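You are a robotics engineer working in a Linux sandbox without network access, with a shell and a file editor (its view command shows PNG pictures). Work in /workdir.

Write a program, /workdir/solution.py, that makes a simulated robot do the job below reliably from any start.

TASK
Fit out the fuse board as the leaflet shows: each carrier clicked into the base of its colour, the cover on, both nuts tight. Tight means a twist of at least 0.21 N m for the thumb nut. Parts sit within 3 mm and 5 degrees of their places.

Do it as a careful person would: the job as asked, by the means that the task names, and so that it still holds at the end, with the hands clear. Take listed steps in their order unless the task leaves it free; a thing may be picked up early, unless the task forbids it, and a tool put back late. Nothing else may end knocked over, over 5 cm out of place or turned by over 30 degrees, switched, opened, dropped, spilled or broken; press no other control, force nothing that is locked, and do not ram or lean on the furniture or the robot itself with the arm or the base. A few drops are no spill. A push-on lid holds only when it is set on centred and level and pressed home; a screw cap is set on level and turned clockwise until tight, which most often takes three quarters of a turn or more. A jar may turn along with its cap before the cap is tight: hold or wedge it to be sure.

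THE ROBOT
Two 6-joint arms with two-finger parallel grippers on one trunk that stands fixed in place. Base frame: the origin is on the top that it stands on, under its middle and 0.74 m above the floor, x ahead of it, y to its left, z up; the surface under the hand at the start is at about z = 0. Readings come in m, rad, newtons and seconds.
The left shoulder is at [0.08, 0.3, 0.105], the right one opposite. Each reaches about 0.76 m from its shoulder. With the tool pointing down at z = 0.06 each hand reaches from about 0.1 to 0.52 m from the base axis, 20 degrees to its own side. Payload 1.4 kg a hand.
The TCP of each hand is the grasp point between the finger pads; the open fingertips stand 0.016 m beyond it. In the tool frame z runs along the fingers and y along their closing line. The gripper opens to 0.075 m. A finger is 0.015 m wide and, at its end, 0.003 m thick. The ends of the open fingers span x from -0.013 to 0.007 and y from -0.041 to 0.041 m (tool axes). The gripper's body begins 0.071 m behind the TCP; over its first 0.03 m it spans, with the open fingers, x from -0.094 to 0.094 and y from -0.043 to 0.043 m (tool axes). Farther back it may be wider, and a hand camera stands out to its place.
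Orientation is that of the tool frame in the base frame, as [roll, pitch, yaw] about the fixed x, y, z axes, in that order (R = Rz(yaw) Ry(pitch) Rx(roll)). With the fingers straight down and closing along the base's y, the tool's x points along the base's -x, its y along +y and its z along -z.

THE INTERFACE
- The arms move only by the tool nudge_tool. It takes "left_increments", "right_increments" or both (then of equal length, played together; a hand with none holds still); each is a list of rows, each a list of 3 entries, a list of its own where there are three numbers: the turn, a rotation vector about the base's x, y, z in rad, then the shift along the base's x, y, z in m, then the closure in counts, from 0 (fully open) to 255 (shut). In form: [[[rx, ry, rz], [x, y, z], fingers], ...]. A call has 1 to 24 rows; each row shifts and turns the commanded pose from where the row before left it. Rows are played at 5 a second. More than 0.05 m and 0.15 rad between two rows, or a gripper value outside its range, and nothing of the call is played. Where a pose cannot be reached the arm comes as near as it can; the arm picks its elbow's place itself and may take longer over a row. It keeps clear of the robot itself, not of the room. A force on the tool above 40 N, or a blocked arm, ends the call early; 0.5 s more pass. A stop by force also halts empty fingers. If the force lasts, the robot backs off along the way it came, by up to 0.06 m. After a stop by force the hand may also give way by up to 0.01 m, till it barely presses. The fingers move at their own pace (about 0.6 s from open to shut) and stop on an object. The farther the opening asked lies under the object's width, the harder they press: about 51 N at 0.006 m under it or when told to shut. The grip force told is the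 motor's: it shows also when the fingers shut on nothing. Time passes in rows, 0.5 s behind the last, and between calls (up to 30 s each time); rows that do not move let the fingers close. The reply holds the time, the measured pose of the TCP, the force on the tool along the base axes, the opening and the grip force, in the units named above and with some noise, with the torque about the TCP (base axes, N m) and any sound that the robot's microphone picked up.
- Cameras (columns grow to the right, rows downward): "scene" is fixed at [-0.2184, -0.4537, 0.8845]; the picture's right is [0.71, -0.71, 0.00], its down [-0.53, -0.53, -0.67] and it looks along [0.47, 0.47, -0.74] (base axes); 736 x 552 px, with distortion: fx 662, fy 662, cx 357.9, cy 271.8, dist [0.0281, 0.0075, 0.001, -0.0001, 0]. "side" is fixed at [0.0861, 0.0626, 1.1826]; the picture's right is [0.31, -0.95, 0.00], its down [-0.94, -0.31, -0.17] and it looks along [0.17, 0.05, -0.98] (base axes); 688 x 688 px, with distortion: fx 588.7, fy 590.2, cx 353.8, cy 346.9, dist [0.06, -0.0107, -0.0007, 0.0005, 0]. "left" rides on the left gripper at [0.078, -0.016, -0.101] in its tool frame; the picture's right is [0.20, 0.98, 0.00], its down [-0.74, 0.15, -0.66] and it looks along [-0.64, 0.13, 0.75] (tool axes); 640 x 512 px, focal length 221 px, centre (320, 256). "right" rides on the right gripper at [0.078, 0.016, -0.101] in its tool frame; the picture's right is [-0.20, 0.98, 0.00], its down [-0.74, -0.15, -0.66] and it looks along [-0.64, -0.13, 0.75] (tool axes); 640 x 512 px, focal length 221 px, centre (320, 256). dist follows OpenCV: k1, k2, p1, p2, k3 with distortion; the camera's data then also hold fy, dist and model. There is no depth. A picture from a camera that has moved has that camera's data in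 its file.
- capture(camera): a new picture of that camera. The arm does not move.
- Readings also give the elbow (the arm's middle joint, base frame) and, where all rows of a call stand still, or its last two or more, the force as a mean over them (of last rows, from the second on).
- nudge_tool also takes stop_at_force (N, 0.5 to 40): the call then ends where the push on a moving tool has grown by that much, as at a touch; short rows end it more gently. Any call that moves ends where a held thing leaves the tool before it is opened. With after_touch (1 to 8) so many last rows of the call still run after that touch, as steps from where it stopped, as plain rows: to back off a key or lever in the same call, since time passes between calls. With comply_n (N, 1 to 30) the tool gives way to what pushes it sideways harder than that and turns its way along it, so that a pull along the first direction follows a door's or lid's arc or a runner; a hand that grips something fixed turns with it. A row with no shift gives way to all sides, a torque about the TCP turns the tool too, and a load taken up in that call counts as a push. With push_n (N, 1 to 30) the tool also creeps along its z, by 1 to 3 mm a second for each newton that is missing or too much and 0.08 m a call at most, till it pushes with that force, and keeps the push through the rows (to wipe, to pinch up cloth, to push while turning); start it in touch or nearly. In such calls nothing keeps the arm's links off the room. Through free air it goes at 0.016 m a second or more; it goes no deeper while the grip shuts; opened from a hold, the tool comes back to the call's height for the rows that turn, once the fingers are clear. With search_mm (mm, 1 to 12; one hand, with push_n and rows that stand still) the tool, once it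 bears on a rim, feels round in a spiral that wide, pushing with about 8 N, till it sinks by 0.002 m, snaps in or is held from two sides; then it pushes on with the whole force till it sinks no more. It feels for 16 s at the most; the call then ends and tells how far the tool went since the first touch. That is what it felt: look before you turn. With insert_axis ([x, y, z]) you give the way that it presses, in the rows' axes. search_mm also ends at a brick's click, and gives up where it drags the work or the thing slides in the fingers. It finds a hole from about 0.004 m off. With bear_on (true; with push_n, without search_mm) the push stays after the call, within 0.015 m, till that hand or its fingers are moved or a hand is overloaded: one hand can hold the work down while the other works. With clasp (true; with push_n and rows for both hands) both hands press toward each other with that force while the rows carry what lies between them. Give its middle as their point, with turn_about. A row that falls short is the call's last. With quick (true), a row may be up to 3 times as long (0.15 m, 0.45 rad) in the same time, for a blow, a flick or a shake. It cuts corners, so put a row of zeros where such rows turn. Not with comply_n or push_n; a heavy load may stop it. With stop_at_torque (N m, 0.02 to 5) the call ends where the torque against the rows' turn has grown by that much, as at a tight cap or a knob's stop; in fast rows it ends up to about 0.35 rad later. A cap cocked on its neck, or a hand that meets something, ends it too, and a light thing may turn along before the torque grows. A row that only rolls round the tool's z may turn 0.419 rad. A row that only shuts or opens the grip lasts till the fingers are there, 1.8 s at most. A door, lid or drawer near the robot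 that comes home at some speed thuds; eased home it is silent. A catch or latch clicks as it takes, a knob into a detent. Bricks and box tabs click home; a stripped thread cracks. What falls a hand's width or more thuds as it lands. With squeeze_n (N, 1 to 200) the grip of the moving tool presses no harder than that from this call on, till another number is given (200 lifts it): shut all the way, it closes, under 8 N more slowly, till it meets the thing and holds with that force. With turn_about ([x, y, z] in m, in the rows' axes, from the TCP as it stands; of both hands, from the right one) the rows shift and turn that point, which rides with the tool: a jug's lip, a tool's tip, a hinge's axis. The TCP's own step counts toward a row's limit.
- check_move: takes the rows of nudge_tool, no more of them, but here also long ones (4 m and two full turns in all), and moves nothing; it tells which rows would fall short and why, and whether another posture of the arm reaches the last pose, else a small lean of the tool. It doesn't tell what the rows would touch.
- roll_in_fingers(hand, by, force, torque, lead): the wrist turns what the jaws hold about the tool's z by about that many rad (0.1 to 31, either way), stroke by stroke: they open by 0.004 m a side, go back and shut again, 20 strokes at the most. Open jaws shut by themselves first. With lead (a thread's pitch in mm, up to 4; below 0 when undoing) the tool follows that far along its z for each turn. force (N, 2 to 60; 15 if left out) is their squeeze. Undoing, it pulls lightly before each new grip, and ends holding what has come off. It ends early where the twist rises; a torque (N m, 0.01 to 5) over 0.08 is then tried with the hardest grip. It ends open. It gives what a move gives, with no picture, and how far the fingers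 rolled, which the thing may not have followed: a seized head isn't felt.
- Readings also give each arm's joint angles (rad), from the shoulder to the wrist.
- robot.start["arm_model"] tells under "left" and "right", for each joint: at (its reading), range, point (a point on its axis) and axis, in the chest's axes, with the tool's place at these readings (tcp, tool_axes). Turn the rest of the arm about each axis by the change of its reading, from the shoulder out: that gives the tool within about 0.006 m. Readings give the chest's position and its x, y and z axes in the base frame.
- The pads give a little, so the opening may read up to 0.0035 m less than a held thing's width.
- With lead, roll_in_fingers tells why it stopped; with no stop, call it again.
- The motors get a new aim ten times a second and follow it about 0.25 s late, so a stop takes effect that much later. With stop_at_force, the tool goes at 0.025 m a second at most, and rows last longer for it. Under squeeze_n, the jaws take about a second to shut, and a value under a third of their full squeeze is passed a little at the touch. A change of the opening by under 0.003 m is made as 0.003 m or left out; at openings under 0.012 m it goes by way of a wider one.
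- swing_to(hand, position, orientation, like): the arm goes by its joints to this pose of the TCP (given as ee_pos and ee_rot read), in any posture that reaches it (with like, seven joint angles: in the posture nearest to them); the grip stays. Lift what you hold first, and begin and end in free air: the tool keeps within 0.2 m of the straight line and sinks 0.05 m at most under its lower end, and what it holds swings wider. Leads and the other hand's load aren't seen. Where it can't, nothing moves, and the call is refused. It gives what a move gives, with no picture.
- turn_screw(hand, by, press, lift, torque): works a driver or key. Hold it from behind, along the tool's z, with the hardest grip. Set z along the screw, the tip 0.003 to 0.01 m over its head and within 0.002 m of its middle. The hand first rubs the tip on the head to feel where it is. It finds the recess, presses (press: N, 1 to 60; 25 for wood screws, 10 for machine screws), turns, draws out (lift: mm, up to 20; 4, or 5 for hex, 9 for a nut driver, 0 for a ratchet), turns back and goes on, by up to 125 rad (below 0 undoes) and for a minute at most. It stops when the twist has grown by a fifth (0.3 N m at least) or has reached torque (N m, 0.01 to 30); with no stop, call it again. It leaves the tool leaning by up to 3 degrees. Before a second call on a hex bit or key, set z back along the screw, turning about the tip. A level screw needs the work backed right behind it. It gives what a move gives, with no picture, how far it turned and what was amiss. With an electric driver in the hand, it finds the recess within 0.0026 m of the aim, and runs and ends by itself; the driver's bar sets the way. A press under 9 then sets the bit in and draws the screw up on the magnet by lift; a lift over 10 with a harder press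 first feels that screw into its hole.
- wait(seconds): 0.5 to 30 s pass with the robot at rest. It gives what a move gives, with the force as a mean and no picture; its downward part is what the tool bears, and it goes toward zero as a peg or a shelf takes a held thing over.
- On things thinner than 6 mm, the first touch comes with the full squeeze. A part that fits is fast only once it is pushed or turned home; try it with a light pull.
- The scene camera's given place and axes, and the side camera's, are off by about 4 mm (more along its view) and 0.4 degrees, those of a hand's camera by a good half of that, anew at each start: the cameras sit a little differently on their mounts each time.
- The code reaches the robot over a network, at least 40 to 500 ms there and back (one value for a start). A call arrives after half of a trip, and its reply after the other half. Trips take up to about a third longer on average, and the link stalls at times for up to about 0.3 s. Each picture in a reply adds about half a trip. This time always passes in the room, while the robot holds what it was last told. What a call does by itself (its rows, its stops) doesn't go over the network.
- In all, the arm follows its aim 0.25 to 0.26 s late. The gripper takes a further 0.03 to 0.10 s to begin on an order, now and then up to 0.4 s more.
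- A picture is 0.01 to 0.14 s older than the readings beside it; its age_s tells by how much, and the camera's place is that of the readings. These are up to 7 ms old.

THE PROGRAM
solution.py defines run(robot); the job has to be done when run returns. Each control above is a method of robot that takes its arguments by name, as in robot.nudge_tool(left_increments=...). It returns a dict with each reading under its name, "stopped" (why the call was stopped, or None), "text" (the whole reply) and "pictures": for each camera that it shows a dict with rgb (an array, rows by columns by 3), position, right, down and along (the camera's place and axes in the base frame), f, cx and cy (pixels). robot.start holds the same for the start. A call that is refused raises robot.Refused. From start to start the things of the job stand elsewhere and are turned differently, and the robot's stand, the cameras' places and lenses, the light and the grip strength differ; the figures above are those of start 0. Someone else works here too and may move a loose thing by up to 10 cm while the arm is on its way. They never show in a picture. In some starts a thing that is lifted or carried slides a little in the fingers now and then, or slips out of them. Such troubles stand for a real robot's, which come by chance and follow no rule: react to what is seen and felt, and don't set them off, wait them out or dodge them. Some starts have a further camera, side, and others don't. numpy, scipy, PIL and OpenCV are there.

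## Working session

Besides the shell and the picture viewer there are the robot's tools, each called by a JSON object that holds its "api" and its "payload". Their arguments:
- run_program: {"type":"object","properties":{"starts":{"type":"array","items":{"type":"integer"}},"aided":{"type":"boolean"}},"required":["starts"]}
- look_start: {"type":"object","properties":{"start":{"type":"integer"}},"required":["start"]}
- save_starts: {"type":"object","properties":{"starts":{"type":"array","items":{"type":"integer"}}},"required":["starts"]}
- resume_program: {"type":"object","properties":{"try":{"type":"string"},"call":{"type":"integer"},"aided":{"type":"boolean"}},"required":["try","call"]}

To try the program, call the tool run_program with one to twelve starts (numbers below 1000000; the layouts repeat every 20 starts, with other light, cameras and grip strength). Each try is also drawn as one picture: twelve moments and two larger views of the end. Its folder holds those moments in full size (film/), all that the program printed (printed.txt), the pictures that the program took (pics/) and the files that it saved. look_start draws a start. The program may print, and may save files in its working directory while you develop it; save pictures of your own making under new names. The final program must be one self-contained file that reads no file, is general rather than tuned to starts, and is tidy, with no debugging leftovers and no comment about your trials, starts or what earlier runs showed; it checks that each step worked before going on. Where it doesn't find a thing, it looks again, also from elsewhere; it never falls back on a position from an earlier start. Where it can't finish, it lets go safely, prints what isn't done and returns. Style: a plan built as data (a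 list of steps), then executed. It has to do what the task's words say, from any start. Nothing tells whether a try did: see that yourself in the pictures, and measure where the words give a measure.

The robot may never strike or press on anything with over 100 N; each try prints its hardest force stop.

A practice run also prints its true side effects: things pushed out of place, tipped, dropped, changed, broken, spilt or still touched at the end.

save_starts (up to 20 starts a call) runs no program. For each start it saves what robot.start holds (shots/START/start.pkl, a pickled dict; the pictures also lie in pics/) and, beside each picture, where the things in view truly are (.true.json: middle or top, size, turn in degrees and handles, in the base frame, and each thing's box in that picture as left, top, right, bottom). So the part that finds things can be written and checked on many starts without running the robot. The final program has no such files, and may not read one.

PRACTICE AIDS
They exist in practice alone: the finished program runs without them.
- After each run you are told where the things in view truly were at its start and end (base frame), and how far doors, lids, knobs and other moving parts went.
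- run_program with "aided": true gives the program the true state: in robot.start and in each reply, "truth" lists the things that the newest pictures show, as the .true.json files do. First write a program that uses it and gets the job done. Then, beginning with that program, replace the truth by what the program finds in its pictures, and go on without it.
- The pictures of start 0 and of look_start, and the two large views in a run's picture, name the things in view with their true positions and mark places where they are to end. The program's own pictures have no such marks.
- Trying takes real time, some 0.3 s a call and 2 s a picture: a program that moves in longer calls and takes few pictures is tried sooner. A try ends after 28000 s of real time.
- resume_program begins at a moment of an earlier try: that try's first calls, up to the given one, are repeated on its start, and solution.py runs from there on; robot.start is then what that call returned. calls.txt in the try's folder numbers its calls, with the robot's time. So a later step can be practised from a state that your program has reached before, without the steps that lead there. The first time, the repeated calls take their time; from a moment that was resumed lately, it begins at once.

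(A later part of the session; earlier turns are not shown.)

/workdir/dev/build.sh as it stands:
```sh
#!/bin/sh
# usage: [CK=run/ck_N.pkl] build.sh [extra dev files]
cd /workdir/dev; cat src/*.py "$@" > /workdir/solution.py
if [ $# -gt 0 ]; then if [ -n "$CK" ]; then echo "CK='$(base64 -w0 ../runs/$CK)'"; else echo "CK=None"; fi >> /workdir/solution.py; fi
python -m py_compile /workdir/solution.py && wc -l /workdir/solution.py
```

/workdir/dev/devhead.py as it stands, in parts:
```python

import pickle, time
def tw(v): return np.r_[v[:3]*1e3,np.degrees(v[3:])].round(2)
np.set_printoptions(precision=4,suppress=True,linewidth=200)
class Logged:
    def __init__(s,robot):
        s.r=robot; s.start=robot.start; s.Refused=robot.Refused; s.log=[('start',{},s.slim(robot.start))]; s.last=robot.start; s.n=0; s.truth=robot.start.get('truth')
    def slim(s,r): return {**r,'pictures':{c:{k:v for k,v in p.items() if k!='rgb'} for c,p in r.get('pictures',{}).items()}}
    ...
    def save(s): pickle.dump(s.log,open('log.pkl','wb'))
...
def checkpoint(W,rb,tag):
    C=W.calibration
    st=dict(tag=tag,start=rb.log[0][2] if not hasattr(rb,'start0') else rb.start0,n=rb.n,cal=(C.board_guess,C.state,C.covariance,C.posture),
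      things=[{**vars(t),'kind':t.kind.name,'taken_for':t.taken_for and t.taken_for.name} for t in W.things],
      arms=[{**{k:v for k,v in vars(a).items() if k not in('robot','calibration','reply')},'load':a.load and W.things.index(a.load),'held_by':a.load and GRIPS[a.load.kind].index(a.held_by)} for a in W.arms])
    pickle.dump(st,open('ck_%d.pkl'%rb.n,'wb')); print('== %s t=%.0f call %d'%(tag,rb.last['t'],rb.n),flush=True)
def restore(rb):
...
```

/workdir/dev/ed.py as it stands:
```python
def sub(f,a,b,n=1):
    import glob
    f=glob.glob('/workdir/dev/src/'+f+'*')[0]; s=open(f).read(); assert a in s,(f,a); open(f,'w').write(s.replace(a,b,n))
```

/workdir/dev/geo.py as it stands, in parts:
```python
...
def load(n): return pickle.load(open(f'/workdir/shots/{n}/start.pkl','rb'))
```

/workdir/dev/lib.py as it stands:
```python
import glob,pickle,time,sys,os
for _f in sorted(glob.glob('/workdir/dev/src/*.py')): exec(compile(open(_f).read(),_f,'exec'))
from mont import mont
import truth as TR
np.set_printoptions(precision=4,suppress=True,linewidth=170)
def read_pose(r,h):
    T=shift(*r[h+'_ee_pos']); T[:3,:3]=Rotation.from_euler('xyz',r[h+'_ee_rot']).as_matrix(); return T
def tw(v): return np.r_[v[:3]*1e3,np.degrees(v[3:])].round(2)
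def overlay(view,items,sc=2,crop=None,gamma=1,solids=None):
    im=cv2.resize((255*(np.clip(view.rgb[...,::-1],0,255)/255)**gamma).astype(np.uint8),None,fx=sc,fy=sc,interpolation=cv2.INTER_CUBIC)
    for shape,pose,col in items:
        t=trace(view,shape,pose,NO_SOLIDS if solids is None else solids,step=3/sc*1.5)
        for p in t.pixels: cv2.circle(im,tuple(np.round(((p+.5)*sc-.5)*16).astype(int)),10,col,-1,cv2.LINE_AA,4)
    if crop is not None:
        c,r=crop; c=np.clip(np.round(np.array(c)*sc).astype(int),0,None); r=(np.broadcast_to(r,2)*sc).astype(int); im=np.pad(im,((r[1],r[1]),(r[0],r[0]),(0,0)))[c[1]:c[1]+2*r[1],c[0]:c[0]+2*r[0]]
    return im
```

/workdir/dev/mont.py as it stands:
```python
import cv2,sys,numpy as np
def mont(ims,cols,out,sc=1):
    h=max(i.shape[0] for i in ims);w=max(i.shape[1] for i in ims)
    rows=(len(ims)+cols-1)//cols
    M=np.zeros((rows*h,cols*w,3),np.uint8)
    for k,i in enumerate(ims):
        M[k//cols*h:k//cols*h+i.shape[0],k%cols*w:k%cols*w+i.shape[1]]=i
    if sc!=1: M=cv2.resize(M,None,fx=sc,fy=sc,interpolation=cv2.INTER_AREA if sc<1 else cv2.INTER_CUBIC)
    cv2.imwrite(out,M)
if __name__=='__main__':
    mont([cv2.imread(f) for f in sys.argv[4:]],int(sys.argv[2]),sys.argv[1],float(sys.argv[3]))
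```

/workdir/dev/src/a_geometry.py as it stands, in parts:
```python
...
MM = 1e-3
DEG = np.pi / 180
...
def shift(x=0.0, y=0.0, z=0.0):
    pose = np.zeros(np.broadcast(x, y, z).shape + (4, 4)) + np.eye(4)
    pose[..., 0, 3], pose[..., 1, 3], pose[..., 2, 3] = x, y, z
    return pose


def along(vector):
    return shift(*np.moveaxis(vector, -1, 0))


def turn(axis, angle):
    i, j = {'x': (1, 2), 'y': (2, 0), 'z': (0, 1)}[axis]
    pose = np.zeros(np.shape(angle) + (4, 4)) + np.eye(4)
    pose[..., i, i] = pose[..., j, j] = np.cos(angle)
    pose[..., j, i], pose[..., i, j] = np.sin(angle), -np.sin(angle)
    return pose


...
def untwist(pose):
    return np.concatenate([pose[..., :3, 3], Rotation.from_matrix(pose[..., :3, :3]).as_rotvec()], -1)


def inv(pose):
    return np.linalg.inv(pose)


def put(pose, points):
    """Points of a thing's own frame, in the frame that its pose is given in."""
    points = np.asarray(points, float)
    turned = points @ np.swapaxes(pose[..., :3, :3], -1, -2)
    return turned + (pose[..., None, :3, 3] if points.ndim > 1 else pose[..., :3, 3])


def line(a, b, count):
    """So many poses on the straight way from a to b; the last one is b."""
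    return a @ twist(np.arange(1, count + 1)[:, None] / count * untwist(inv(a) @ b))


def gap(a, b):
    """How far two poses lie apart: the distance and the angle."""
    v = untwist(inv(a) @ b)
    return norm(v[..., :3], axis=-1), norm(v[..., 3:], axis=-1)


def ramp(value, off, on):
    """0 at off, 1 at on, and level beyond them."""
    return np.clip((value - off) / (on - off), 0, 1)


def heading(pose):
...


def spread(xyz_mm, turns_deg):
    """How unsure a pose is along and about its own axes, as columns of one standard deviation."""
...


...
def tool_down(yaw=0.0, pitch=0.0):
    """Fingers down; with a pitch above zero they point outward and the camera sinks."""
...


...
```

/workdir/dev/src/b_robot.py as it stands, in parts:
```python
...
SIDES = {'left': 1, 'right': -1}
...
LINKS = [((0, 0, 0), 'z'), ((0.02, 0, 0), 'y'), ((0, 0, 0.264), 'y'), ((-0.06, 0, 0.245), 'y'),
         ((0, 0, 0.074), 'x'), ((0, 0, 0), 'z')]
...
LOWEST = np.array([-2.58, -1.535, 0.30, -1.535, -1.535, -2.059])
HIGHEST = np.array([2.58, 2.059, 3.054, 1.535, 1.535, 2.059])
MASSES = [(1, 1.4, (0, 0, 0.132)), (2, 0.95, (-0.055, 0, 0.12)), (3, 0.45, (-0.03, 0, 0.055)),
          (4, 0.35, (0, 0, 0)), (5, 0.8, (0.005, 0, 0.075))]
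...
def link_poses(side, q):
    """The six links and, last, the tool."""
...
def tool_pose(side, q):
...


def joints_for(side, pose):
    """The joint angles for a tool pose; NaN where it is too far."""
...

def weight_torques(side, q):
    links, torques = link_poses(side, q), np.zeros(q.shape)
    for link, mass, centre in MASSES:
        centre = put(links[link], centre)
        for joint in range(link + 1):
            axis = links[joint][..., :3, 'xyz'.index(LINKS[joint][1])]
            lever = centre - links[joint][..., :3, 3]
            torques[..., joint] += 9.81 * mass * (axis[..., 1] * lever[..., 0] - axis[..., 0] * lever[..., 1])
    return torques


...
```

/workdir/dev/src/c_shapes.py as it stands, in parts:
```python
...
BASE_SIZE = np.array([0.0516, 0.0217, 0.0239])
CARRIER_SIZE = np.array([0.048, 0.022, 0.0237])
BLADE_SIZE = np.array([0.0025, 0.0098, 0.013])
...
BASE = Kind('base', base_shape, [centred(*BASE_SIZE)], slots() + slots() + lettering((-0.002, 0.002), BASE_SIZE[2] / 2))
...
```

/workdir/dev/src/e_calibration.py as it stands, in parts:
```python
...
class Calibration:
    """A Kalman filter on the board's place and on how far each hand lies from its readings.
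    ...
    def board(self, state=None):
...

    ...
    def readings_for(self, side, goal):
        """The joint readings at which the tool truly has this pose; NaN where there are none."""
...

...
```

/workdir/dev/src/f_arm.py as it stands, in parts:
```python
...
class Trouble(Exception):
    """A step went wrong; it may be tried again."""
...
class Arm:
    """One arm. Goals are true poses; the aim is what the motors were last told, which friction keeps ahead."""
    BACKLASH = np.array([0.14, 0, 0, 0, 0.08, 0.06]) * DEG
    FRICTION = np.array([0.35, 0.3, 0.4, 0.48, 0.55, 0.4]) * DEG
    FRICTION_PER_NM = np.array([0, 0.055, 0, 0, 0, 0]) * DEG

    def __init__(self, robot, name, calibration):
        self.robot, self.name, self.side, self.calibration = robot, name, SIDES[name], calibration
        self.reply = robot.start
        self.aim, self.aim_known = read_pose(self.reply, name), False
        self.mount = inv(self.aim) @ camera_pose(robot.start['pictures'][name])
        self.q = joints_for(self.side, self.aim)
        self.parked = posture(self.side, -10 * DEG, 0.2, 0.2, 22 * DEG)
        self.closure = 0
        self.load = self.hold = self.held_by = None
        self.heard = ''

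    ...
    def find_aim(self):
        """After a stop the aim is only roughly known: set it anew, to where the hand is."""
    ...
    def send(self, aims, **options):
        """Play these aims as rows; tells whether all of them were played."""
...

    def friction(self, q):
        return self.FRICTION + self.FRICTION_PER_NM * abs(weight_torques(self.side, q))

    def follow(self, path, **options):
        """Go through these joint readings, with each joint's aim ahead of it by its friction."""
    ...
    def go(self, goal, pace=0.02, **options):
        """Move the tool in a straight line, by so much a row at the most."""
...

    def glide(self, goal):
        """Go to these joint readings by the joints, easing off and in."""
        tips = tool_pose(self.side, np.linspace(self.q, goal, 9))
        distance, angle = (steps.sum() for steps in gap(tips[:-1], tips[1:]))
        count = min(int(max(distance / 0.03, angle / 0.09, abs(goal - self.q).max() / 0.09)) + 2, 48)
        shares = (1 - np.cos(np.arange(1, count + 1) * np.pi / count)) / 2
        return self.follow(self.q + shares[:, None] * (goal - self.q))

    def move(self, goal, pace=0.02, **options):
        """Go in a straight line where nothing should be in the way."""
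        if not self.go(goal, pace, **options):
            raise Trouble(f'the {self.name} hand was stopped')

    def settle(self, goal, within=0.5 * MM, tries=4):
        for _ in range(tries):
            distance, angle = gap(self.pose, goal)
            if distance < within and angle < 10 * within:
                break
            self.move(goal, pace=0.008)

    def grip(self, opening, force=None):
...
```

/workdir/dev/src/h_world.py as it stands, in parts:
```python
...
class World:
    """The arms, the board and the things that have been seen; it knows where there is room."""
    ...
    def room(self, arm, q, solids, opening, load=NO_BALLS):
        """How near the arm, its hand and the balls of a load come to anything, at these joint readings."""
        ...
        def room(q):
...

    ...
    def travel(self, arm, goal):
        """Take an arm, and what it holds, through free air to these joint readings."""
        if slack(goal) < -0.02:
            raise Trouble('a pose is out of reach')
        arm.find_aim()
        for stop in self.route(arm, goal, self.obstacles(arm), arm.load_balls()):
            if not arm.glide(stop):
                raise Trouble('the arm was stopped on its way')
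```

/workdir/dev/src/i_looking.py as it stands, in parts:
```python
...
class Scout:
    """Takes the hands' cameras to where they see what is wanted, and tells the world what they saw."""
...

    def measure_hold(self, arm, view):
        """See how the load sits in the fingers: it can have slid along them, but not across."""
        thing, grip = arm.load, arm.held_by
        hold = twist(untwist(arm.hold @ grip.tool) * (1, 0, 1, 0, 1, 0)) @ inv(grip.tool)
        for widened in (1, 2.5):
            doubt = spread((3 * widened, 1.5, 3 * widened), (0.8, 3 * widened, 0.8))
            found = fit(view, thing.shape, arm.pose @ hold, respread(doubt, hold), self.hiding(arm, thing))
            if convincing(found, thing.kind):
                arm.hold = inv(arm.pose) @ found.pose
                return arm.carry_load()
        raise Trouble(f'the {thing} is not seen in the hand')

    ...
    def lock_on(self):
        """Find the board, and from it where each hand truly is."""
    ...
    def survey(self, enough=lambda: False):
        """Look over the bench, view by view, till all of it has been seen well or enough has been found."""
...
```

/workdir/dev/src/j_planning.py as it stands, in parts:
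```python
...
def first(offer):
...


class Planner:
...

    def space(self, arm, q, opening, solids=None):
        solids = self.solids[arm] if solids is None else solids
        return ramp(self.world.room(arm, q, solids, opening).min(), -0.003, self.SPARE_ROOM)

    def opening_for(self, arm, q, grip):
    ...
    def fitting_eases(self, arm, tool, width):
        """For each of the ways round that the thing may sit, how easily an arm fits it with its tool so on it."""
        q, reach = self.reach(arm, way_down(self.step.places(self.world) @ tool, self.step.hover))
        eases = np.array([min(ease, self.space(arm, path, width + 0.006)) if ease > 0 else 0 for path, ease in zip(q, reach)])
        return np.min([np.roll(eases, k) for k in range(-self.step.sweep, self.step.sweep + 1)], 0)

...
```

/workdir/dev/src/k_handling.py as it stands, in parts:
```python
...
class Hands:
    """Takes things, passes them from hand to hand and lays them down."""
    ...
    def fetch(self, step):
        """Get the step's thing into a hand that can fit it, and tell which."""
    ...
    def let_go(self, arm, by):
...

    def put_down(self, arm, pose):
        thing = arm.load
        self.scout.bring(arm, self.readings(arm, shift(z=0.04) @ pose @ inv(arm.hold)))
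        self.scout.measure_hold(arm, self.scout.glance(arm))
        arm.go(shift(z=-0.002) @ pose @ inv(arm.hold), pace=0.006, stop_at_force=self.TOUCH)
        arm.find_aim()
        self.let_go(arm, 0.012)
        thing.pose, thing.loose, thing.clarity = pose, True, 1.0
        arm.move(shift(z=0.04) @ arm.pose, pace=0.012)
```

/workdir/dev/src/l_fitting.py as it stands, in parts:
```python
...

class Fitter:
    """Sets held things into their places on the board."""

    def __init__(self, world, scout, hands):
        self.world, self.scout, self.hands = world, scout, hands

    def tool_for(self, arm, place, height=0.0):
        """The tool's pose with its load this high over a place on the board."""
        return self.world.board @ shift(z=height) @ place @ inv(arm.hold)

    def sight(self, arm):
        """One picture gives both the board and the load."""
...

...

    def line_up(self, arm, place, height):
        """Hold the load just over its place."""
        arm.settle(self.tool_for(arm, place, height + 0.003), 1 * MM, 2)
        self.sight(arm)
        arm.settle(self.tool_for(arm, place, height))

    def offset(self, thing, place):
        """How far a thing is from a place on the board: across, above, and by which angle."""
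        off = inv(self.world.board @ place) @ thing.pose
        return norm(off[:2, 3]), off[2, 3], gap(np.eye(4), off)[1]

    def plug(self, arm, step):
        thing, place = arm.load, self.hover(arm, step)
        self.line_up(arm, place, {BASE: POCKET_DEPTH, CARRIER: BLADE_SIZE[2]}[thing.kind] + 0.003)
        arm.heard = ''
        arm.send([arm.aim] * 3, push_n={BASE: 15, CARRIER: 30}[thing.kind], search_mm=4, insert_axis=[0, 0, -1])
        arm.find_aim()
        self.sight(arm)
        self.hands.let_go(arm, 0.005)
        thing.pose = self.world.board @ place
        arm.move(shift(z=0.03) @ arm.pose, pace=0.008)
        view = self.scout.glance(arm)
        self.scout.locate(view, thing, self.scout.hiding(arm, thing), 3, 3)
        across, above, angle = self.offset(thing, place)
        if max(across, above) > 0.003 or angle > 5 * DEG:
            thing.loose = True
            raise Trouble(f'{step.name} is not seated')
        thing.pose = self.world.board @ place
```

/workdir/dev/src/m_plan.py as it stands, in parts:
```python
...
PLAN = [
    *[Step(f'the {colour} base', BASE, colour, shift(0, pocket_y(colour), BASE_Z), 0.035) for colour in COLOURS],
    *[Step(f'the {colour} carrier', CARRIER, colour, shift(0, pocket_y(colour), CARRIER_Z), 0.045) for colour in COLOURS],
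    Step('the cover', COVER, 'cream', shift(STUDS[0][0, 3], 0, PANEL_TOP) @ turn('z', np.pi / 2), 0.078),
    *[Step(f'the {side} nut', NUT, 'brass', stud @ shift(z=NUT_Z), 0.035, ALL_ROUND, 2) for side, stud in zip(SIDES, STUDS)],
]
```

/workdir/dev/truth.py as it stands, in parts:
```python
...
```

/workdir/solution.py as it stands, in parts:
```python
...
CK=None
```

View /workdir/dev/o.png

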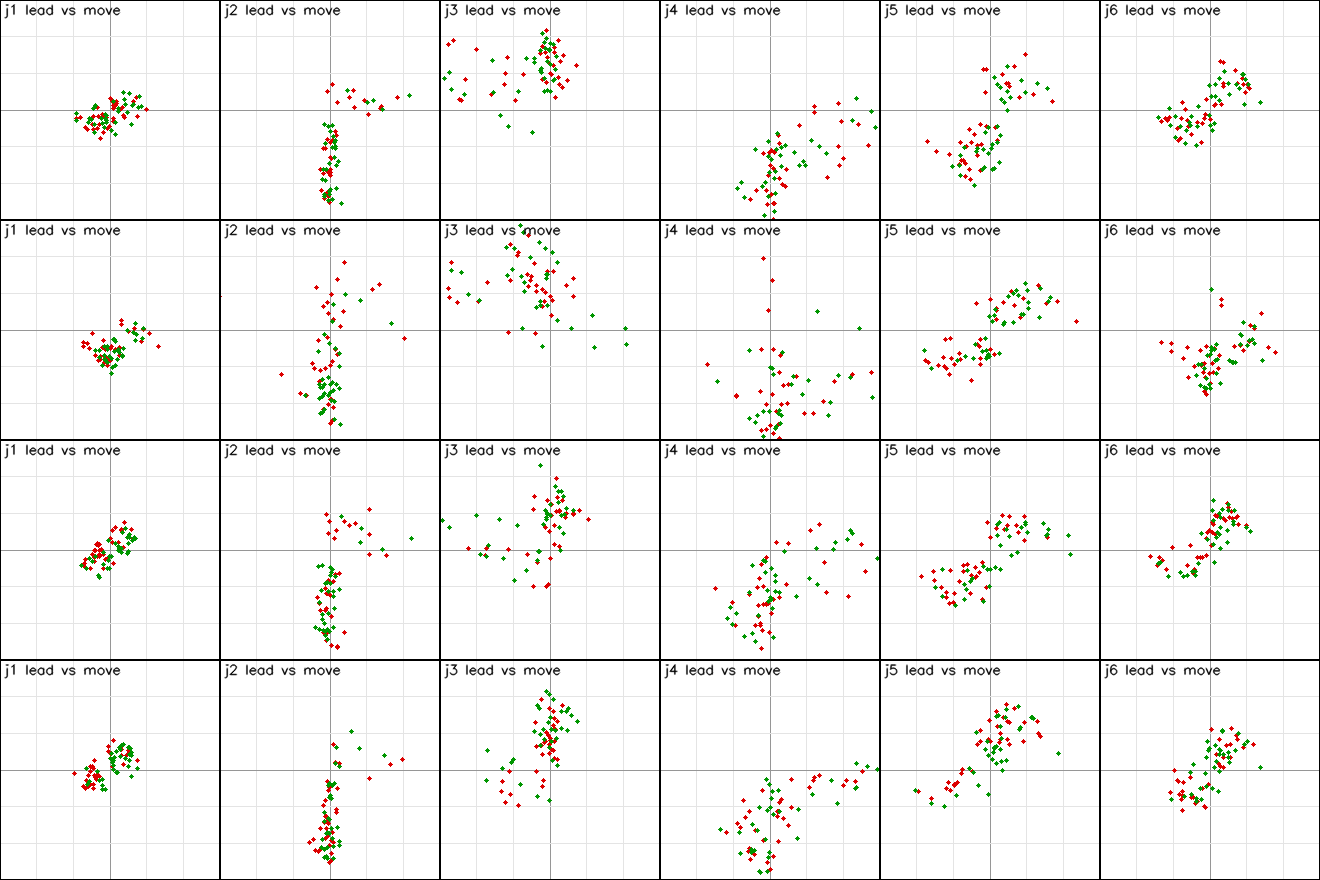

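```bash
cd /workdir/dev && cat > t_fr4.py <<'E'
exec(open('lib.py').read())
def leads(d):
    log=pickle.load(open(f'../runs/{d}/log.pkl','rb')); out={h:[] for h in SIDES}; aim={h:None for h in SIDES}; q={h:joints_for(SIDES[h],read_pose(log[0][2],h)) for h in SIDES}
    for nm,k,r in log[1:]:
        if 't' not in r or nm=='capture': continue
        for h,s in SIDES.items():
            qn=joints_for(s,read_pose(r,h))
            if nm=='swing_to' and k['hand']==h:
                aim[h]=read_pose({h+'_ee_pos':k['position'],h+'_ee_rot':k['orientation']},h); print(d,h,'swing: moved',tw(untwist(inv(aim[h])@read_pose(r,h))),((qn-q[h])/DEG).round(2))
            if k.get(h+'_increments') and aim[h] is not None:
                for sp,st,_ in k[h+'_increments']:
                    aim[h]=aim[h].copy(); aim[h][:3,:3]=Rotation.from_rotvec(sp).as_matrix()@aim[h][:3,:3]; aim[h][:3,3]+=st
                if r['stopped'] or 'out of reach' in r['text'] or 'push_n' in k: aim[h]=None
                else: out[h].append((qn-q[h],joints_for(s,aim[h])-qn,weight_torques(s,qn)))
            q[h]=qn
    return out
for d in ['010_start0','009_start100','009_start102','009_start105','009_start110']:
  try:
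    for h,o in leads(d).items():
        mv,ld,wt=[np.array([x[k] for x in o]) for k in range(3)]; s=''
        for j in range(6):
            m=abs(mv[:,j])>1*DEG; A=np.c_[np.sign(mv[m,j]),np.ones(m.sum())]; c=np.linalg.lstsq(A,ld[m,j]/DEG,rcond=None)[0]
            s+=' | f%.2f b%+.2f r%.2f'%(*c,np.std(ld[m,j]/DEG-A@c))
        print('  ',h[0],len(o),s)
  except FileNotFoundError as e: print(e)
leads('012_start0');leads('012_start104')
E
python t_fr4.py
```

```text
010_start0 left swing: moved [ 0. -0.  0. -0.  0.  0.] [0. 0. 0. 0. 0. 0.]
010_start0 right swing: moved [ 0.   0.2 -0.1  0.   0.   0. ] [ 0.03  0.   -0.03  0.02 -0.    0.03]
010_start0 left swing: moved [-0.96 -1.78 -1.19  0.2  -0.08 -0.48] [-0.12 -0.18 -0.12  0.17  0.08 -0.54]
010_start0 left swing: moved [-1.26  0.23 -1.22 -0.04 -0.23 -0.1 ] [ 0.03 -0.11 -0.15  0.07 -0.13 -0.04]
   l 61  | f0.25 b+0.05 r0.12 | f0.58 b-0.05 r0.21 | f0.51 b+0.01 r0.35 | f0.68 b-0.11 r0.33 | f0.64 b-0.01 r0.13 | f0.33 b+0.10 r0.23
   r 16  | f0.26 b+0.10 r0.17 | f0.56 b+0.05 r0.25 | f0.35 b+0.05 r0.31 | f0.56 b-0.11 r0.33 | f0.22 b+0.11 r0.32 | f0.27 b+0.26 r0.43
009_start100 left swing: moved [ 0.1 -0.2  0.  -0.  -0.  -0. ] [-0.03 -0.02  0.04 -0.01  0.   -0.03]
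009_start100 right swing: moved [-0.2  -0.1  -0.01 -0.   -0.    0.13] [-0.03  0.05 -0.07  0.02 -0.    0.09]
   l 20  | f0.21 b+0.01 r0.18 | f0.59 b+0.07 r0.31 | f0.66 b-0.20 r0.39 | f0.54 b+0.19 r0.25 | f0.36 b-0.03 r0.37 | f0.23 b+0.11 r0.33
   r 18  | f0.27 b+0.01 r0.13 | f0.58 b+0.03 r0.32 | f0.40 b+0.08 r0.26 | f0.75 b+0.00 r0.24 | f0.39 b+0.02 r0.19 | f0.19 b+0.07 r0.33
009_start102 left swing: moved [ 0.  -0.2  0.   0.   0.  -0. ] [-0.03  0.   -0.    0.    0.   -0.03]
009_start102 right swing: moved [-0.1 -0.1 -0.   0.   0.   0. ] [-0.01  0.02 -0.04  0.01  0.   -0.01]
   l 18  | f0.15 b+0.04 r0.18 | f0.60 b+0.18 r0.27 | f0.59 b-0.22 r0.24 | f0.35 b+0.08 r0.22 | f0.29 b-0.12 r0.39 | f0.33 b+0.19 r0.34
   r 19  | f0.25 b-0.11 r0.12 | f0.47 b+0.06 r0.20 | f0.45 b-0.13 r0.22 | f0.40 b+0.03 r0.19 | f0.56 b-0.16 r0.22 | f0.19 b-0.04 r0.37
009_start105 left swing: moved [ 0.   -0.2   0.1  -0.    0.    0.07] [-0.04  0.    0.02 -0.02 -0.    0.03]
009_start105 right swing: moved [ 0.  0.  0. -0. -0.  0.] [0. 0. 0. 0. 0. 0.]
   l 20  | f0.35 b+0.06 r0.15 | f0.67 b-0.02 r0.25 | f0.58 b-0.07 r0.34 | f0.49 b+0.16 r0.30 | f0.42 b+0.01 r0.10 | f0.13 b-0.02 r0.39
   r 18  | f0.29 b+0.06 r0.17 | f0.55 b+0.18 r0.23 | f0.53 b-0.23 r0.34 | f0.55 b+0.02 r0.26 | f0.32 b+0.07 r0.42 | f0.38 b+0.05 r0.17
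009_start110 left swing: moved [ 0.1  0.   0.1 -0.  -0.   0. ] [-0.   -0.03  0.06 -0.03  0.   -0.  ]
009_start110 right swing: moved [ 0.  0.  0.  0. -0. -0.] [0. 0. 0. 0. 0. 0.]
   l 20  | f0.17 b+0.01 r0.10 | f0.57 b+0.12 r0.31 | f0.50 b-0.07 r0.30 | f0.42 b-0.16 r0.31 | f0.26 b-0.08 r0.33 | f0.34 b-0.04 r0.07
   r 18  | f0.19 b-0.01 r0.15 | f0.64 b-0.07 r0.27 | f0.60 b-0.01 r0.29 | f0.53 b-0.03 r0.28 | f0.49 b-0.04 r0.12 | f0.40 b+0.05 r0.23
012_start0 left swing: moved [ 0.   -0.2   0.   -0.    0.    0.06] [-0.04  0.   -0.    0.   -0.    0.02]
012_start0 right swing: moved [-0.    0.2   0.1  -0.    0.11  0.  ] [0. 0. 0. 0. 0. 0.]
012_start104 left swing: moved [ 0.   -0.2   0.   -0.    0.    0.11] [-0.04  0.   -0.    0.   -0.    0.07]
012_start104 right swing: moved [ 0.  0.  0. -0.  0.  0.] [0. 0. 0. 0. 0. 0.]
```

```bash
cd /workdir/dev && cat ed.py && python - <<'E'
from ed import sub
sub('b_','''def weight_torques(side, q):
    links, torques = link_poses(side, q), np.zeros(q.shape)
    for link, mass, centre in MASSES:
        centre = put(links[link], centre)
        for joint in range(link + 1):
            axis = links[joint][..., :3, 'xyz'.index(LINKS[joint][1])]
            lever = centre - links[joint][..., :3, 3]
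            torques[..., joint] += 9.81 * mass * (axis[..., 1] * lever[..., 0] - axis[..., 0] * lever[..., 1])
    return torques
''','''def joint_torques(links, point, force):
    """The torque about each joint of a force at a point."""
    axes = np.stack([link[..., :3, 'xyz'.index(axis)] for link, (_, axis) in zip(links, LINKS)])
    levers = point - np.stack(links[:6])[..., :3, 3]
    return np.moveaxis((axes * np.cross(levers, force)).sum(-1), 0, -1)


def weight_torques(side, q):
    links = link_poses(side, q)
    return sum(joint_torques(links, put(links[link], centre), (0, 0, -9.81 * mass)) * (np.arange(6) <= link)
               for link, mass, centre in MASSES)
''')
s=open('src/f_arm.py').read()
a=s.index('    def friction(self, q):'); b=s.index('    def glide(')
s=s[:a]+'''    def follow(self, path, leans=0, **options):
        """Go through these joint readings, each joint's aim ahead by its friction, and by its lean if it is to push."""
        if not np.isfinite(path).all():
            raise Trouble('a pose is out of reach')
        aims = []
        for q, step in zip(path + leans, np.diff(path, axis=0, prepend=[self.q])):
            self.drag = np.clip(self.drag + step / self.STICKING, -1, 1)
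            aims.append(np.clip(q + self.bias + self.drag * self.FRICTION, LOWEST - 0.1, HIGHEST + 0.02))
        return self.send(tool_pose(self.side, np.array(aims)), **options)

    def straight_to(self, goal, pace):
        """The joint readings on a straight way, by so much a row at the most."""
        distance, angle = gap(self.pose, goal)
        return self.calibration.readings_for(self.side, line(self.pose, goal, int(max(distance, angle / 4) / pace) + 1))

    def run_free(self, path, **options):
        """Follow a path where nothing should be in the way, and learn from where it ends."""
        if not self.follow(path, **options):
            raise Trouble(f'the {self.name} hand was stopped')
        self.bias = np.clip(self.bias + self.LEARN * (path[-1] - self.q), -DEG, DEG)

    def move(self, goal, pace=0.02, **options):
        self.run_free(self.straight_to(goal, pace), **options)

'''+s[b:]
s=s.replace('''        return self.follow(self.q + shares[:, None] * (goal - self.q))

    def move(self, goal, pace=0.02, **options):
        """Go in a straight line where nothing should be in the way."""
        if not self.go(goal, pace, **options):
            raise Trouble(f'the {self.name} hand was stopped')
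''','''        self.bias *= 0.3
        self.run_free(self.q + shares[:, None] * (goal - self.q))
''')
s=s.replace('''    FRICTION = np.array([0.35, 0.3, 0.4, 0.48, 0.55, 0.4]) * DEG
    FRICTION_PER_NM = np.array([0, 0.055, 0, 0, 0, 0]) * DEG
''','''    FRICTION = np.array([0.35, 0.58, 0.52, 0.55, 0.5, 0.36]) * DEG
    STICKING = 0.25 * DEG
    LEARN = 0.6
    STIFFNESS = np.array([80, 80, 80, 10, 10, 10])
''').replace('''        self.closure = 0
''','''        self.drag, self.bias = np.zeros(6), np.zeros(6)
        self.closure = 0
''')
open('src/f_arm.py','w').write(s)
sub('h_','''            if not arm.glide(stop):
                raise Trouble('the arm was stopped on its way')
''','''            arm.glide(stop)
''')
E
cat > s3.py <<'E'
def run(robot):
    rb=Logged(robot); rec=[]
    try:
        C=Calibration(); R=np.random.default_rng(1)
        for h in SIDES:
          a=Arm(rb,h,C); a.find_aim(); s=a.side; a.move(shift(z=.05)@a.pose)
          for i in range(24):
            v=i%4; a.STICKING,a.LEARN=((.25*DEG,.6),(.5*DEG,.6),(.25*DEG,.2),(.12*DEG,.3))[v]
            G=shift(R.uniform(.33,.42),s*R.uniform(.08,.3),.15)@tool_down(-s*R.uniform(0,25)*DEG,R.uniform(10,35)*DEG); e=[]
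            a.glide(C.readings_for(s,shift(z=.02)@G)); a.move(G,.008); e.append(untwist(inv(G)@a.pose))
            for k in range(2): a.move(G,.008); e.append(untwist(inv(G)@a.pose))
            G=along(R.normal(0,.002,3))@G
            for k in range(3): a.move(G,.008); e.append(untwist(inv(G)@a.pose))
            rec.append((v,np.array(e)))
          a.glide(a.parked)
        for v in range(4):
            e=np.array([x[1] for x in rec if x[0]==v]); print(v,np.sqrt((e[...,:3]**2).sum(-1).mean(0)).round(4)*1e3,(np.sqrt((e[...,3:]**2).sum(-1).mean(0))/DEG).round(2))
    except Exception: print(traceback.format_exc())
    finally: rb.save(); pickle.dump(rec,open('rec.pkl','wb'))
E
./build.sh devhead.py s3.py
```

```text
def sub(f,a,b,n=1):
    import glob
    f=glob.glob('/workdir/dev/src/'+f+'*')[0]; s=open(f).read(); assert a in s,(f,a); open(f,'w').write(s.replace(a,b,n))
1969 /workdir/solution.py
```

{"api": "run_program", "payload": {"starts": [0,104]}}

```text
start 0: the program ran to its end; ended at 347 s after 342 calls; force stops 0; side effects: none; picture: runs/013_start0/film.png
truly, at the start (base frame, m): fuse base middle [0.328, 0.2, 0.012], turned -174.0 degrees; fuse base middle [0.317, 0.031, 0.012], turned 106.0 degrees; fuse base middle [0.258, 0.14, 0.012], turned 115.0 degrees; fuse base middle [0.465, 0.286, 0.012], turned 13.0 degrees; fuse base middle [0.227, 0.194, 0.012], turned 94.0 degrees; fuse base middle [0.263, 0.279, 0.012], turned 80.0 degrees; fuse cover middle [0.346, 0.507, 0.032], turned 164.0 degrees; fuse carrier middle [0.189, -0.115, 0.011], turned 2.0 degrees; fuse carrier middle [0.313, -0.052, 0.011], turned -38.0 degrees; fuse carrier middle [0.225, -0.043, 0.011], turned 3.0 degrees; fuse carrier middle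 [0.184, 0.104, 0.011], turned 55.0 degrees; fuse carrier middle [0.354, -0.403, 0.011], turned 87.0 degrees; fuse carrier middle [0.139, -0.042, 0.011], turned -41.0 degrees; thumb nut middle [0.191, -0.318, 0.008], turned 20.0 degrees; thumb nut middle [0.121, -0.183, 0.008], turned 101.0 degrees; carrier holder middle [0.375, -0.235, 0.01], turned -90.0 degrees
truly, at the end (base frame, m): fuse base middle [0.328, 0.2, 0.012], turned -174.0 degrees; fuse base middle [0.317, 0.031, 0.012], turned 106.0 degrees; fuse base middle [0.258, 0.14, 0.012], turned 115.0 degrees; fuse base middle [0.465, 0.286, 0.012], turned 13.0 degrees; fuse base middle [0.227, 0.194, 0.012], turned 94.0 degrees; fuse base middle [0.263, 0.279, 0.012], turned 80.0 degrees; fuse cover middle [0.346, 0.507, 0.032], turned 164.0 degrees; fuse carrier middle [0.189, -0.115, 0.011], turned 2.0 degrees; fuse carrier middle [0.313, -0.052, 0.011], turned -38.0 degrees; fuse carrier middle [0.225, -0.043, 0.011], turned 3.0 degrees; fuse carrier middle [0.184, 0.104, 0.011], turned 55.0 degrees; fuse carrier middle [0.354, -0.403, 0.011], turned 87.0 degrees; fuse carrier middle [0.139, -0.042, 0.011], turned -41.0 degrees; thumb nut middle [0.191, -0.318, 0.008], turned 20.0 degrees; thumb nut middle [0.121, -0.183, 0.008], turned 101.0 degrees; carrier holder middle [0.375, -0.235, 0.01], turned -90.0 degrees
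0 [2.  1.4 1.3 1.4 1.8 1.3] [0.47 0.3  0.29 0.33 0.32 0.29]
1 [2.2 2.  1.4 1.9 1.5 1.6] [0.47 0.26 0.25 0.31 0.3  0.3 ]
2 [1.6 1.3 1.1 1.2 1.1 0.9] [0.46 0.33 0.29 0.27 0.25 0.2 ]
3 [1.3 1.1 1.  1.5 0.9 1. ] [0.28 0.2  0.26 0.24 0.23 0.19]

start 104: the program ran to its end; ended at 455 s after 342 calls; force stops 0; side effects: none; picture: runs/013_start104/film.png
truly, at the start (base frame, m): fuse base middle [0.455, 0.275, 0.012], turned -155.0 degrees; fuse base middle [0.234, 0.202, 0.012], turned -106.0 degrees; fuse base middle [0.211, 0.109, 0.012], turned 165.0 degrees; fuse base middle [0.148, 0.01, 0.012], turned 119.0 degrees; fuse base middle [0.333, 0.362, 0.012], turned -107.0 degrees; fuse base middle [0.227, 0.324, 0.012], turned 159.0 degrees; fuse cover middle [0.132, 0.473, 0.032], turned 8.0 degrees; fuse carrier middle [0.381, -0.377, 0.011], turned -89.0 degrees; fuse carrier middle [0.178, -0.264, 0.011], turned 157.0 degrees; fuse carrier middle [0.449, -0.18, 0.011], turned -72.0 degrees; fuse carrier middle [0.208, -0.399, 0.011], turned 127.0 degrees; fuse carrier middle [0.243, 0.029, 0.011], turned 132.0 degrees; fuse carrier middle [0.175, -0.156, 0.011], turned 110.0 degrees; thumb nut middle [0.215, -0.096, 0.008], turned 108.0 degrees; thumb nut middle [0.282, -0.426, 0.008], turned 174.0 degrees; carrier holder middle [0.325, -0.235, 0.01], turned -90.0 degrees
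truly, at the end (base frame, m): fuse base middle [0.455, 0.275, 0.012], turned -155.0 degrees; fuse base middle [0.234, 0.202, 0.012], turned -106.0 degrees; fuse base middle [0.211, 0.109, 0.012], turned 165.0 degrees; fuse base middle [0.148, 0.01, 0.012], turned 119.0 degrees; fuse base middle [0.333, 0.362, 0.012], turned -107.0 degrees; fuse base middle [0.227, 0.324, 0.012], turned 159.0 degrees; fuse cover middle [0.132, 0.473, 0.032], turned 8.0 degrees; fuse carrier middle [0.381, -0.377, 0.011], turned -89.0 degrees; fuse carrier middle [0.178, -0.264, 0.011], turned 157.0 degrees; fuse carrier middle [0.449, -0.18, 0.011], turned -72.0 degrees; fuse carrier middle [0.208, -0.399, 0.011], turned 127.0 degrees; fuse carrier middle [0.243, 0.029, 0.011], turned 132.0 degrees; fuse carrier middle [0.175, -0.156, 0.011], turned 110.0 degrees; thumb nut middle [0.215, -0.096, 0.008], turned 108.0 degrees; thumb nut middle [0.282, -0.426, 0.008], turned 174.0 degrees; carrier holder middle [0.325, -0.235, 0.01], turned -90.0 degrees
0 [1.3 1.1 1.2 1.5 1.1 1.3] [0.35 0.27 0.23 0.28 0.33 0.28]
1 [2.2 1.1 1.  1.7 1.4 1.4] [0.49 0.26 0.26 0.34 0.32 0.25]
2 [1.4 1.4 1.2 1.2 0.9 0.8] [0.31 0.24 0.22 0.23 0.18 0.16]
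3 [0.8 1.1 1.  1.6 1.5 0.9] [0.27 0.25 0.23 0.27 0.31 0.22]
```

```bash
cd /workdir/dev && python - <<'E'
from ed import sub
sub('f_','''    STICKING = 0.25 * DEG
    LEARN = 0.6
''','''    STICKING = 0.17 * DEG
''')
sub('f_','self.LEARN *','0.2 *')
sub('f_','''    def follow(self, path, leans=0, **options):
        """Go through these joint readings, each joint's aim ahead by its friction, and by its lean if it is to push."""
        if not np.isfinite(path).all():
            raise Trouble('a pose is out of reach')
        aims = []
''','''    def follow(self, path, leans=np.zeros((1, 6)), **options):
        """Go through these joint readings, each joint's aim ahead by its friction, and by its lean if it is to push."""
        if not np.isfinite(path).all():
            raise Trouble('a pose is out of reach')
        aims, self.told = [], np.array([path[-1], leans[-1]])
''')
sub('f_','''    def settle(self, goal, within=0.5 * MM, tries=4):
        for _ in range(tries):
            distance, angle = gap(self.pose, goal)
            if distance < within and angle < 10 * within:
                break
            self.move(goal, pace=0.008)
''','''    def settle(self, goal, within=1.2 * MM, tries=3):
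        for _ in range(tries):
            distance, angle = gap(self.pose, goal)
            if distance < within and angle < 8 * within:
                break
            self.move(goal, pace=0.008)

    def press(self, stages, **options):
        """Use the soft joints as a spring. A stage is a pose, the force to push with, its point, and so many rows."""
        rows = [self.told]
        for goal, force, point, count in stages:
            q = self.calibration.readings_for(self.side, goal)
            links = link_poses(self.side, q)
            lean = joint_torques(links, put(links[-1] @ inv(goal), point), force) / self.STIFFNESS
            rows += list(np.linspace(rows[-1], (q, lean), count + 1)[1:])
        return self.follow(*np.swapaxes(rows[1:], 0, 1), **options)
''')
sub('f_','''        self.drag, self.bias = np.zeros(6), np.zeros(6)
''','''        self.told, self.drag, self.bias = np.array([self.q, np.zeros(6)]), np.zeros(6), np.zeros(6)
''')
sub('k_',"        arm.go(shift(z=-0.002) @ pose @ inv(arm.hold), pace=0.006, stop_at_force=self.TOUCH)\n","        arm.follow(arm.straight_to(shift(z=-0.002) @ pose @ inv(arm.hold), 0.006), stop_at_force=self.TOUCH)\n")
sub('i_',"doubt = spread((3 * widened, 1.5, 3 * widened), (0.8, 3 * widened, 0.8))","doubt = spread((2.5 * widened, 1.5, 2.5 * widened), (0.8, 1.2 * widened ** 2, 0.8))")
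sub('j_','''    def space(self, arm, q, opening, solids=None):
        solids = self.solids[arm] if solids is None else solids
        return ramp(self.world.room(arm, q, solids, opening).min(), -0.003, self.SPARE_ROOM)
''','''    def space(self, arm, q, opening, solids=None, spare=SPARE_ROOM):
        solids = self.solids[arm] if solids is None else solids
        return ramp(self.world.room(arm, q, solids, opening).min(), -0.003, spare)
''')
sub('j_','''        eases = np.array([min(ease, self.space(arm, path, width + 0.006)) if ease > 0 else 0 for path, ease in zip(q, reach)])
''','''        eases = [min(ease, self.space(arm, path, width + 0.004, spare=0.004)) if ease > 0 else 0 for path, ease in zip(q, reach)]
''')
s=open('src/l_fitting.py').read()
a=s.index('    def line_up('); b=s.index('    def offset(')
s=s[:a]+'''    def line_up(self, arm, place):
        """Hold the load at this place, in free air."""
        arm.settle(self.tool_for(arm, place, 0.004), 2 * MM, 2)
        self.sight(arm)
        arm.settle(self.tool_for(arm, place))

    def work_in(self, arm, place, corner, moves):
        """Work the load into its place, one corner first. A move gives that corner's offset from its own place, the
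        load's tilt toward the corner (along and across), the push (all three toward the corner) and its rows."""
        toward, stages = np.sign(corner), []
        for offset_mm, tilt_deg, push, rows in moves:
            point = place[:3, 3] + corner + toward * offset_mm * MM
            tilt = turn('y', toward[0] * tilt_deg[0] * DEG) @ turn('x', -toward[1] * tilt_deg[1] * DEG)
            pose = along(point) @ tilt @ along(-corner - place[:3, 3]) @ place
            if not stages and not any(push):
                self.line_up(arm, pose)
                continue
            point = point - toward * (0, 0, 0) if any(push[:2]) else pose[:3, 3]
            stages.append((self.tool_for(arm, pose), self.world.board[:3, :3] @ (toward * push), put(self.world.board, point), rows))
            arm.press(stages[-1:]); self.sight(arm)

'''+s[b:]
a=s.index('        self.line_up(arm, place, {'); b=s.index('        self.hands.let_go(')
s=s[:a]+'''        inward = -np.sign(place[1, 3])
        if thing.kind is BASE:
            self.work_in(arm, place, BASE_SIZE / 2 * (-1, inward, -1), BASE_MOVES)
        else:
            self.work_in(arm, place, np.array([-1e-6, inward * BLADE_SIZE[1] / 2, -CARRIER_SIZE[2] / 2 - BLADE_SIZE[2]]), CARRIER_MOVES)
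        arm.press([(arm.pose, (0, 0, 0), np.zeros(3), 3)])
'''+s[b:]
s=s.replace('''class Fitter:''','''BASE_MOVES = [((-3.5, -3.5, -13), (8, 8), (0, 0, 0), 0),
              ((-3.5, -3.5, -6), (8, 8), (0.01, 0, 1.5), 3),
              ((0, 0, -7), (8, 8), (4, 4, 2), 4),
              ((0, 0, -4), (8, 0), (3, 3, 4), 4),
              ((0, 0, -1), (0, 0), (3, 1, 5), 4),
              ((0, 0, 0), (0, 0), (0, 0, 12), 3)]
CARRIER_MOVES = [((0, 0, -17), (0, 0), (0, 0, 0), 0),
                 ((0, 0, -10), (0, 0), (0, 0, 3), 3),
                 ((0, 0, -5), (0, 0), (0, 0, 10), 3),
                 ((0, 0, 0), (0, 0), (0, 0, 25), 3)]


class Fitter:''')
open('src/l_fitting.py','w').write(s)
s=open('s2.py').read()
s=s[:s.index('def run(robot):')]
open('spy.py','w').write(s)
open('s2.py','w').write('''
STEPS=(0,1,2,3,4,5,6,7,8)
def run(robot):
    global RB
    RB=rb=Logged(robot)
    try:
        if CK: W,tag=restore(rb)
        else: W=World(rb); tag=None
        S=Scout(W); H=Hands(W,S); F=Fitter(W,S,H); todo=[PLAN[i] for i in STEPS]
        if not CK: S.lock_on(); S.survey(); print('board',W.board[:2,3],heading(W.board)/DEG,rb.last['t'],[str(t) for t in W.things])
        else: todo=todo[[st.name for st in todo].index(tag):]
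        for st in todo:
            arm=next((a for a in W.arms if a.load),None)
            if not arm: checkpoint(W,rb,st.name); arm=H.fetch(st)
            checkpoint(W,rb,st.name); F.plug(arm,st)
    except Exception: print(traceback.format_exc()[-900:])
    finally: rb.save(); print('.\\n'*30)
''')
E
./build.sh devhead.py spy.py s2.py
```

```text
2024 /workdir/solution.py
```

{"api": "run_program", "payload": {"starts": [0], "aided": true}}

```text
start 0: the program ran to its end; ended at 130 s after 66 calls; force stops 0; side effects: none; picture: runs/014_start0/film.png
truly, at the start (base frame, m): fuse base middle [0.328, 0.2, 0.012], turned -174.0 degrees; fuse base middle [0.317, 0.031, 0.012], turned 106.0 degrees; fuse base middle [0.258, 0.14, 0.012], turned 115.0 degrees; fuse base middle [0.465, 0.286, 0.012], turned 13.0 degrees; fuse base middle [0.227, 0.194, 0.012], turned 94.0 degrees; fuse base middle [0.263, 0.279, 0.012], turned 80.0 degrees; fuse cover middle [0.346, 0.507, 0.032], turned 164.0 degrees; fuse carrier middle [0.189, -0.115, 0.011], turned 2.0 degrees; fuse carrier middle [0.313, -0.052, 0.011], turned -38.0 degrees; fuse carrier middle [0.225, -0.043, 0.011], turned 3.0 degrees; fuse carrier middle [0.184, 0.104, 0.011], turned 55.0 degrees; fuse carrier middle [0.354, -0.403, 0.011], turned 87.0 degrees; fuse carrier middle [0.139, -0.042, 0.011], turned -41.0 degrees; thumb nut middle [0.191, -0.318, 0.008], turned 20.0 degrees; thumb nut middle [0.121, -0.183, 0.008], turned 101.0 degrees; carrier holder middle [0.375, -0.235, 0.01], turned -90.0 degrees
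truly, at the end (base frame, m): fuse base middle [0.328, 0.2, 0.012], turned -174.0 degrees; fuse base middle [0.317, 0.031, 0.012], turned 106.0 degrees; fuse base middle [0.258, 0.14, 0.012], turned 115.0 degrees; fuse base middle [0.465, 0.286, 0.012], turned 13.0 degrees; fuse base middle [0.227, 0.194, 0.012], turned 94.0 degrees; fuse base middle [0.263, 0.279, 0.012], turned 80.0 degrees; fuse cover middle [0.346, 0.507, 0.032], turned 164.0 degrees; fuse carrier middle [0.189, -0.115, 0.011], turned 2.0 degrees; fuse carrier middle [0.313, -0.052, 0.011], turned -38.0 degrees; fuse carrier middle [0.225, -0.043, 0.011], turned 3.0 degrees; fuse carrier middle [0.184, 0.104, 0.011], turned 55.0 degrees; fuse carrier middle [0.354, -0.403, 0.011], turned 87.0 degrees; fuse carrier middle [0.139, -0.042, 0.011], turned -41.0 degrees; thumb nut middle [0.191, -0.318, 0.008], turned 20.0 degrees; thumb nut middle [0.121, -0.183, 0.008], turned 101.0 degrees; carrier holder middle [0.375, -0.235, 0.01], turned -90.0 degrees
board [0.4902 0.0547] 0.7044285229123356 129.5 ['cover', 'blue base', 'green base', 'white carrier', 'green carrier', 'black base', 'red carrier', 'red base', 'yellow base', 'yellow carrier', 'blue carrier', 'white base', 'holder', 'nut', 'nut', 'black carrier']
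Traceback (most recent call last):
  File "solution.py", line 2020, in run
    if not arm: checkpoint(W,rb,st.name); arm=H.fetch(st)
                ~~~~~~~~~~^^^^^^^^^^^^^^
  File "solution.py", line 1977, in checkpoint
    pickle.dump(st,open('ck_%d.pkl'%rb.n,'wb')); print('== %s t=%.0f call %d'%(tag,rb.last['t'],rb.n),flush=True)
    ~~~~~~~~~~~^^^^^^^^^^^^^^^^^^^^^^^^^^^^^^^^
AttributeError: Can't get local object 'Logged.__getattr__.<locals>.call'

.
.
.
.
.
.
.
.
.
.
.
.
.
.
.
.
.
.
.
.
.
.
.
.
.
.
.
.
.
.
```

```bash
cd /workdir/dev && python - <<'E'
s=open('devhead.py').read()
s=s.replace("start=rb.log[0][2] if not hasattr(rb,'start0') else rb.start0","start=rb.start0").replace("s.last=robot.start;","s.last=robot.start; s.start0=s.log[0][2];")
s=s.replace("import pickle, time\n","import pickle, time, builtins\nsay=builtins.print; OUT=open('out.txt','w')\ndef print(*a,**k): say(*a,file=OUT,flush=True)\n")
open('devhead.py','w').write(s)
s=open('s2.py').read()
s=s.replace("except Exception: print(traceback.format_exc()[-900:])","except Exception as e: print(traceback.format_exc()); say(repr(e))").replace("; print('.\\n'*30)","")
open('s2.py','w').write(s)
E
./build.sh devhead.py spy.py s2.py
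```

```text
2026 /workdir/solution.py
```

{"api": "run_program", "payload": {"starts": [0], "aided": true}}

```text
start 0: the program ran to its end; ended at 149 s after 77 calls; force stops 0; side effects: none; picture: runs/015_start0/film.png
truly, at the start (base frame, m): fuse base middle [0.328, 0.2, 0.012], turned -174.0 degrees; fuse base middle [0.317, 0.031, 0.012], turned 106.0 degrees; fuse base middle [0.258, 0.14, 0.012], turned 115.0 degrees; fuse base middle [0.465, 0.286, 0.012], turned 13.0 degrees; fuse base middle [0.227, 0.194, 0.012], turned 94.0 degrees; fuse base middle [0.263, 0.279, 0.012], turned 80.0 degrees; fuse cover middle [0.346, 0.507, 0.032], turned 164.0 degrees; fuse carrier middle [0.189, -0.115, 0.011], turned 2.0 degrees; fuse carrier middle [0.313, -0.052, 0.011], turned -38.0 degrees; fuse carrier middle [0.225, -0.043, 0.011], turned 3.0 degrees; fuse carrier middle [0.184, 0.104, 0.011], turned 55.0 degrees; fuse carrier middle [0.354, -0.403, 0.011], turned 87.0 degrees; fuse carrier middle [0.139, -0.042, 0.011], turned -41.0 degrees; thumb nut middle [0.191, -0.318, 0.008], turned 20.0 degrees; thumb nut middle [0.121, -0.183, 0.008], turned 101.0 degrees; carrier holder middle [0.375, -0.235, 0.01], turned -90.0 degrees
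truly, at the end (base frame, m): fuse base middle [0.279, 0.221, 0.012], turned -174.0 degrees; fuse base middle [0.317, 0.031, 0.012], turned 106.0 degrees; fuse base middle [0.258, 0.14, 0.012], turned 115.0 degrees; fuse base middle [0.465, 0.286, 0.012], turned 13.0 degrees; fuse base middle [0.227, 0.194, 0.012], turned 94.0 degrees; fuse base middle [0.263, 0.279, 0.012], turned 80.0 degrees; fuse cover middle [0.346, 0.507, 0.032], turned 164.0 degrees; fuse carrier middle [0.189, -0.115, 0.011], turned 2.0 degrees; fuse carrier middle [0.313, -0.052, 0.011], turned -38.0 degrees; fuse carrier middle [0.225, -0.043, 0.011], turned 3.0 degrees; fuse carrier middle [0.184, 0.104, 0.011], turned 55.0 degrees; fuse carrier middle [0.354, -0.403, 0.011], turned 87.0 degrees; fuse carrier middle [0.139, -0.042, 0.011], turned -41.0 degrees; thumb nut middle [0.191, -0.318, 0.008], turned 20.0 degrees; thumb nut middle [0.121, -0.183, 0.008], turned 101.0 degrees; carrier holder middle [0.375, -0.235, 0.01], turned -90.0 degrees
Trouble('the red base is not where it was')
```

```bash
cd /workdir/dev && cut -c1-200 ../runs/015_start0/out.txt | grep -v locate | sed 's/measure_hold/mh/' | head -90
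```

```text
board [0.4901 0.0559] 0.7521860763699791 135.2 ['cover', 'green base', 'blue base', 'red base', 'green carrier', 'nut', 'black base', 'yellow carrier', 'red carrier', 'blue carrier', 'yellow base', 'n
== the red base t=135 call 70
  pick red base [0.331 0.205 0.014] ls18:0.89 NoneType
Traceback (most recent call last):
  File "solution.py", line 2022, in run
    if not arm: checkpoint(W,rb,st.name); arm=H.fetch(st)
                                              ~~~~~~~^^^^
  File "solution.py", line 1737, in fetch
    elif self.pick_up(thing, pick, lambda: self.scout.find(step.kind, step.colour) is thing):
         ~~~~~~~~~~~~^^^^^^^^^^^^^^^^^^^^^^^^^^^^^^^^^^^^^^^^^^^^^^^^^^^^^^^^^^^^^^^^^^^^^^^
  File "solution.py", line 1771, in pick_up
    self.close_in(arm, thing, grip)
    ~~~~~~~~~~~~~^^^^^^^^^^^^^^^^^^
  File "solution.py", line 1784, in close_in
    raise Trouble(f'the {thing} is not where it was')
<run_path>.Trouble: the red base is not where it was
```

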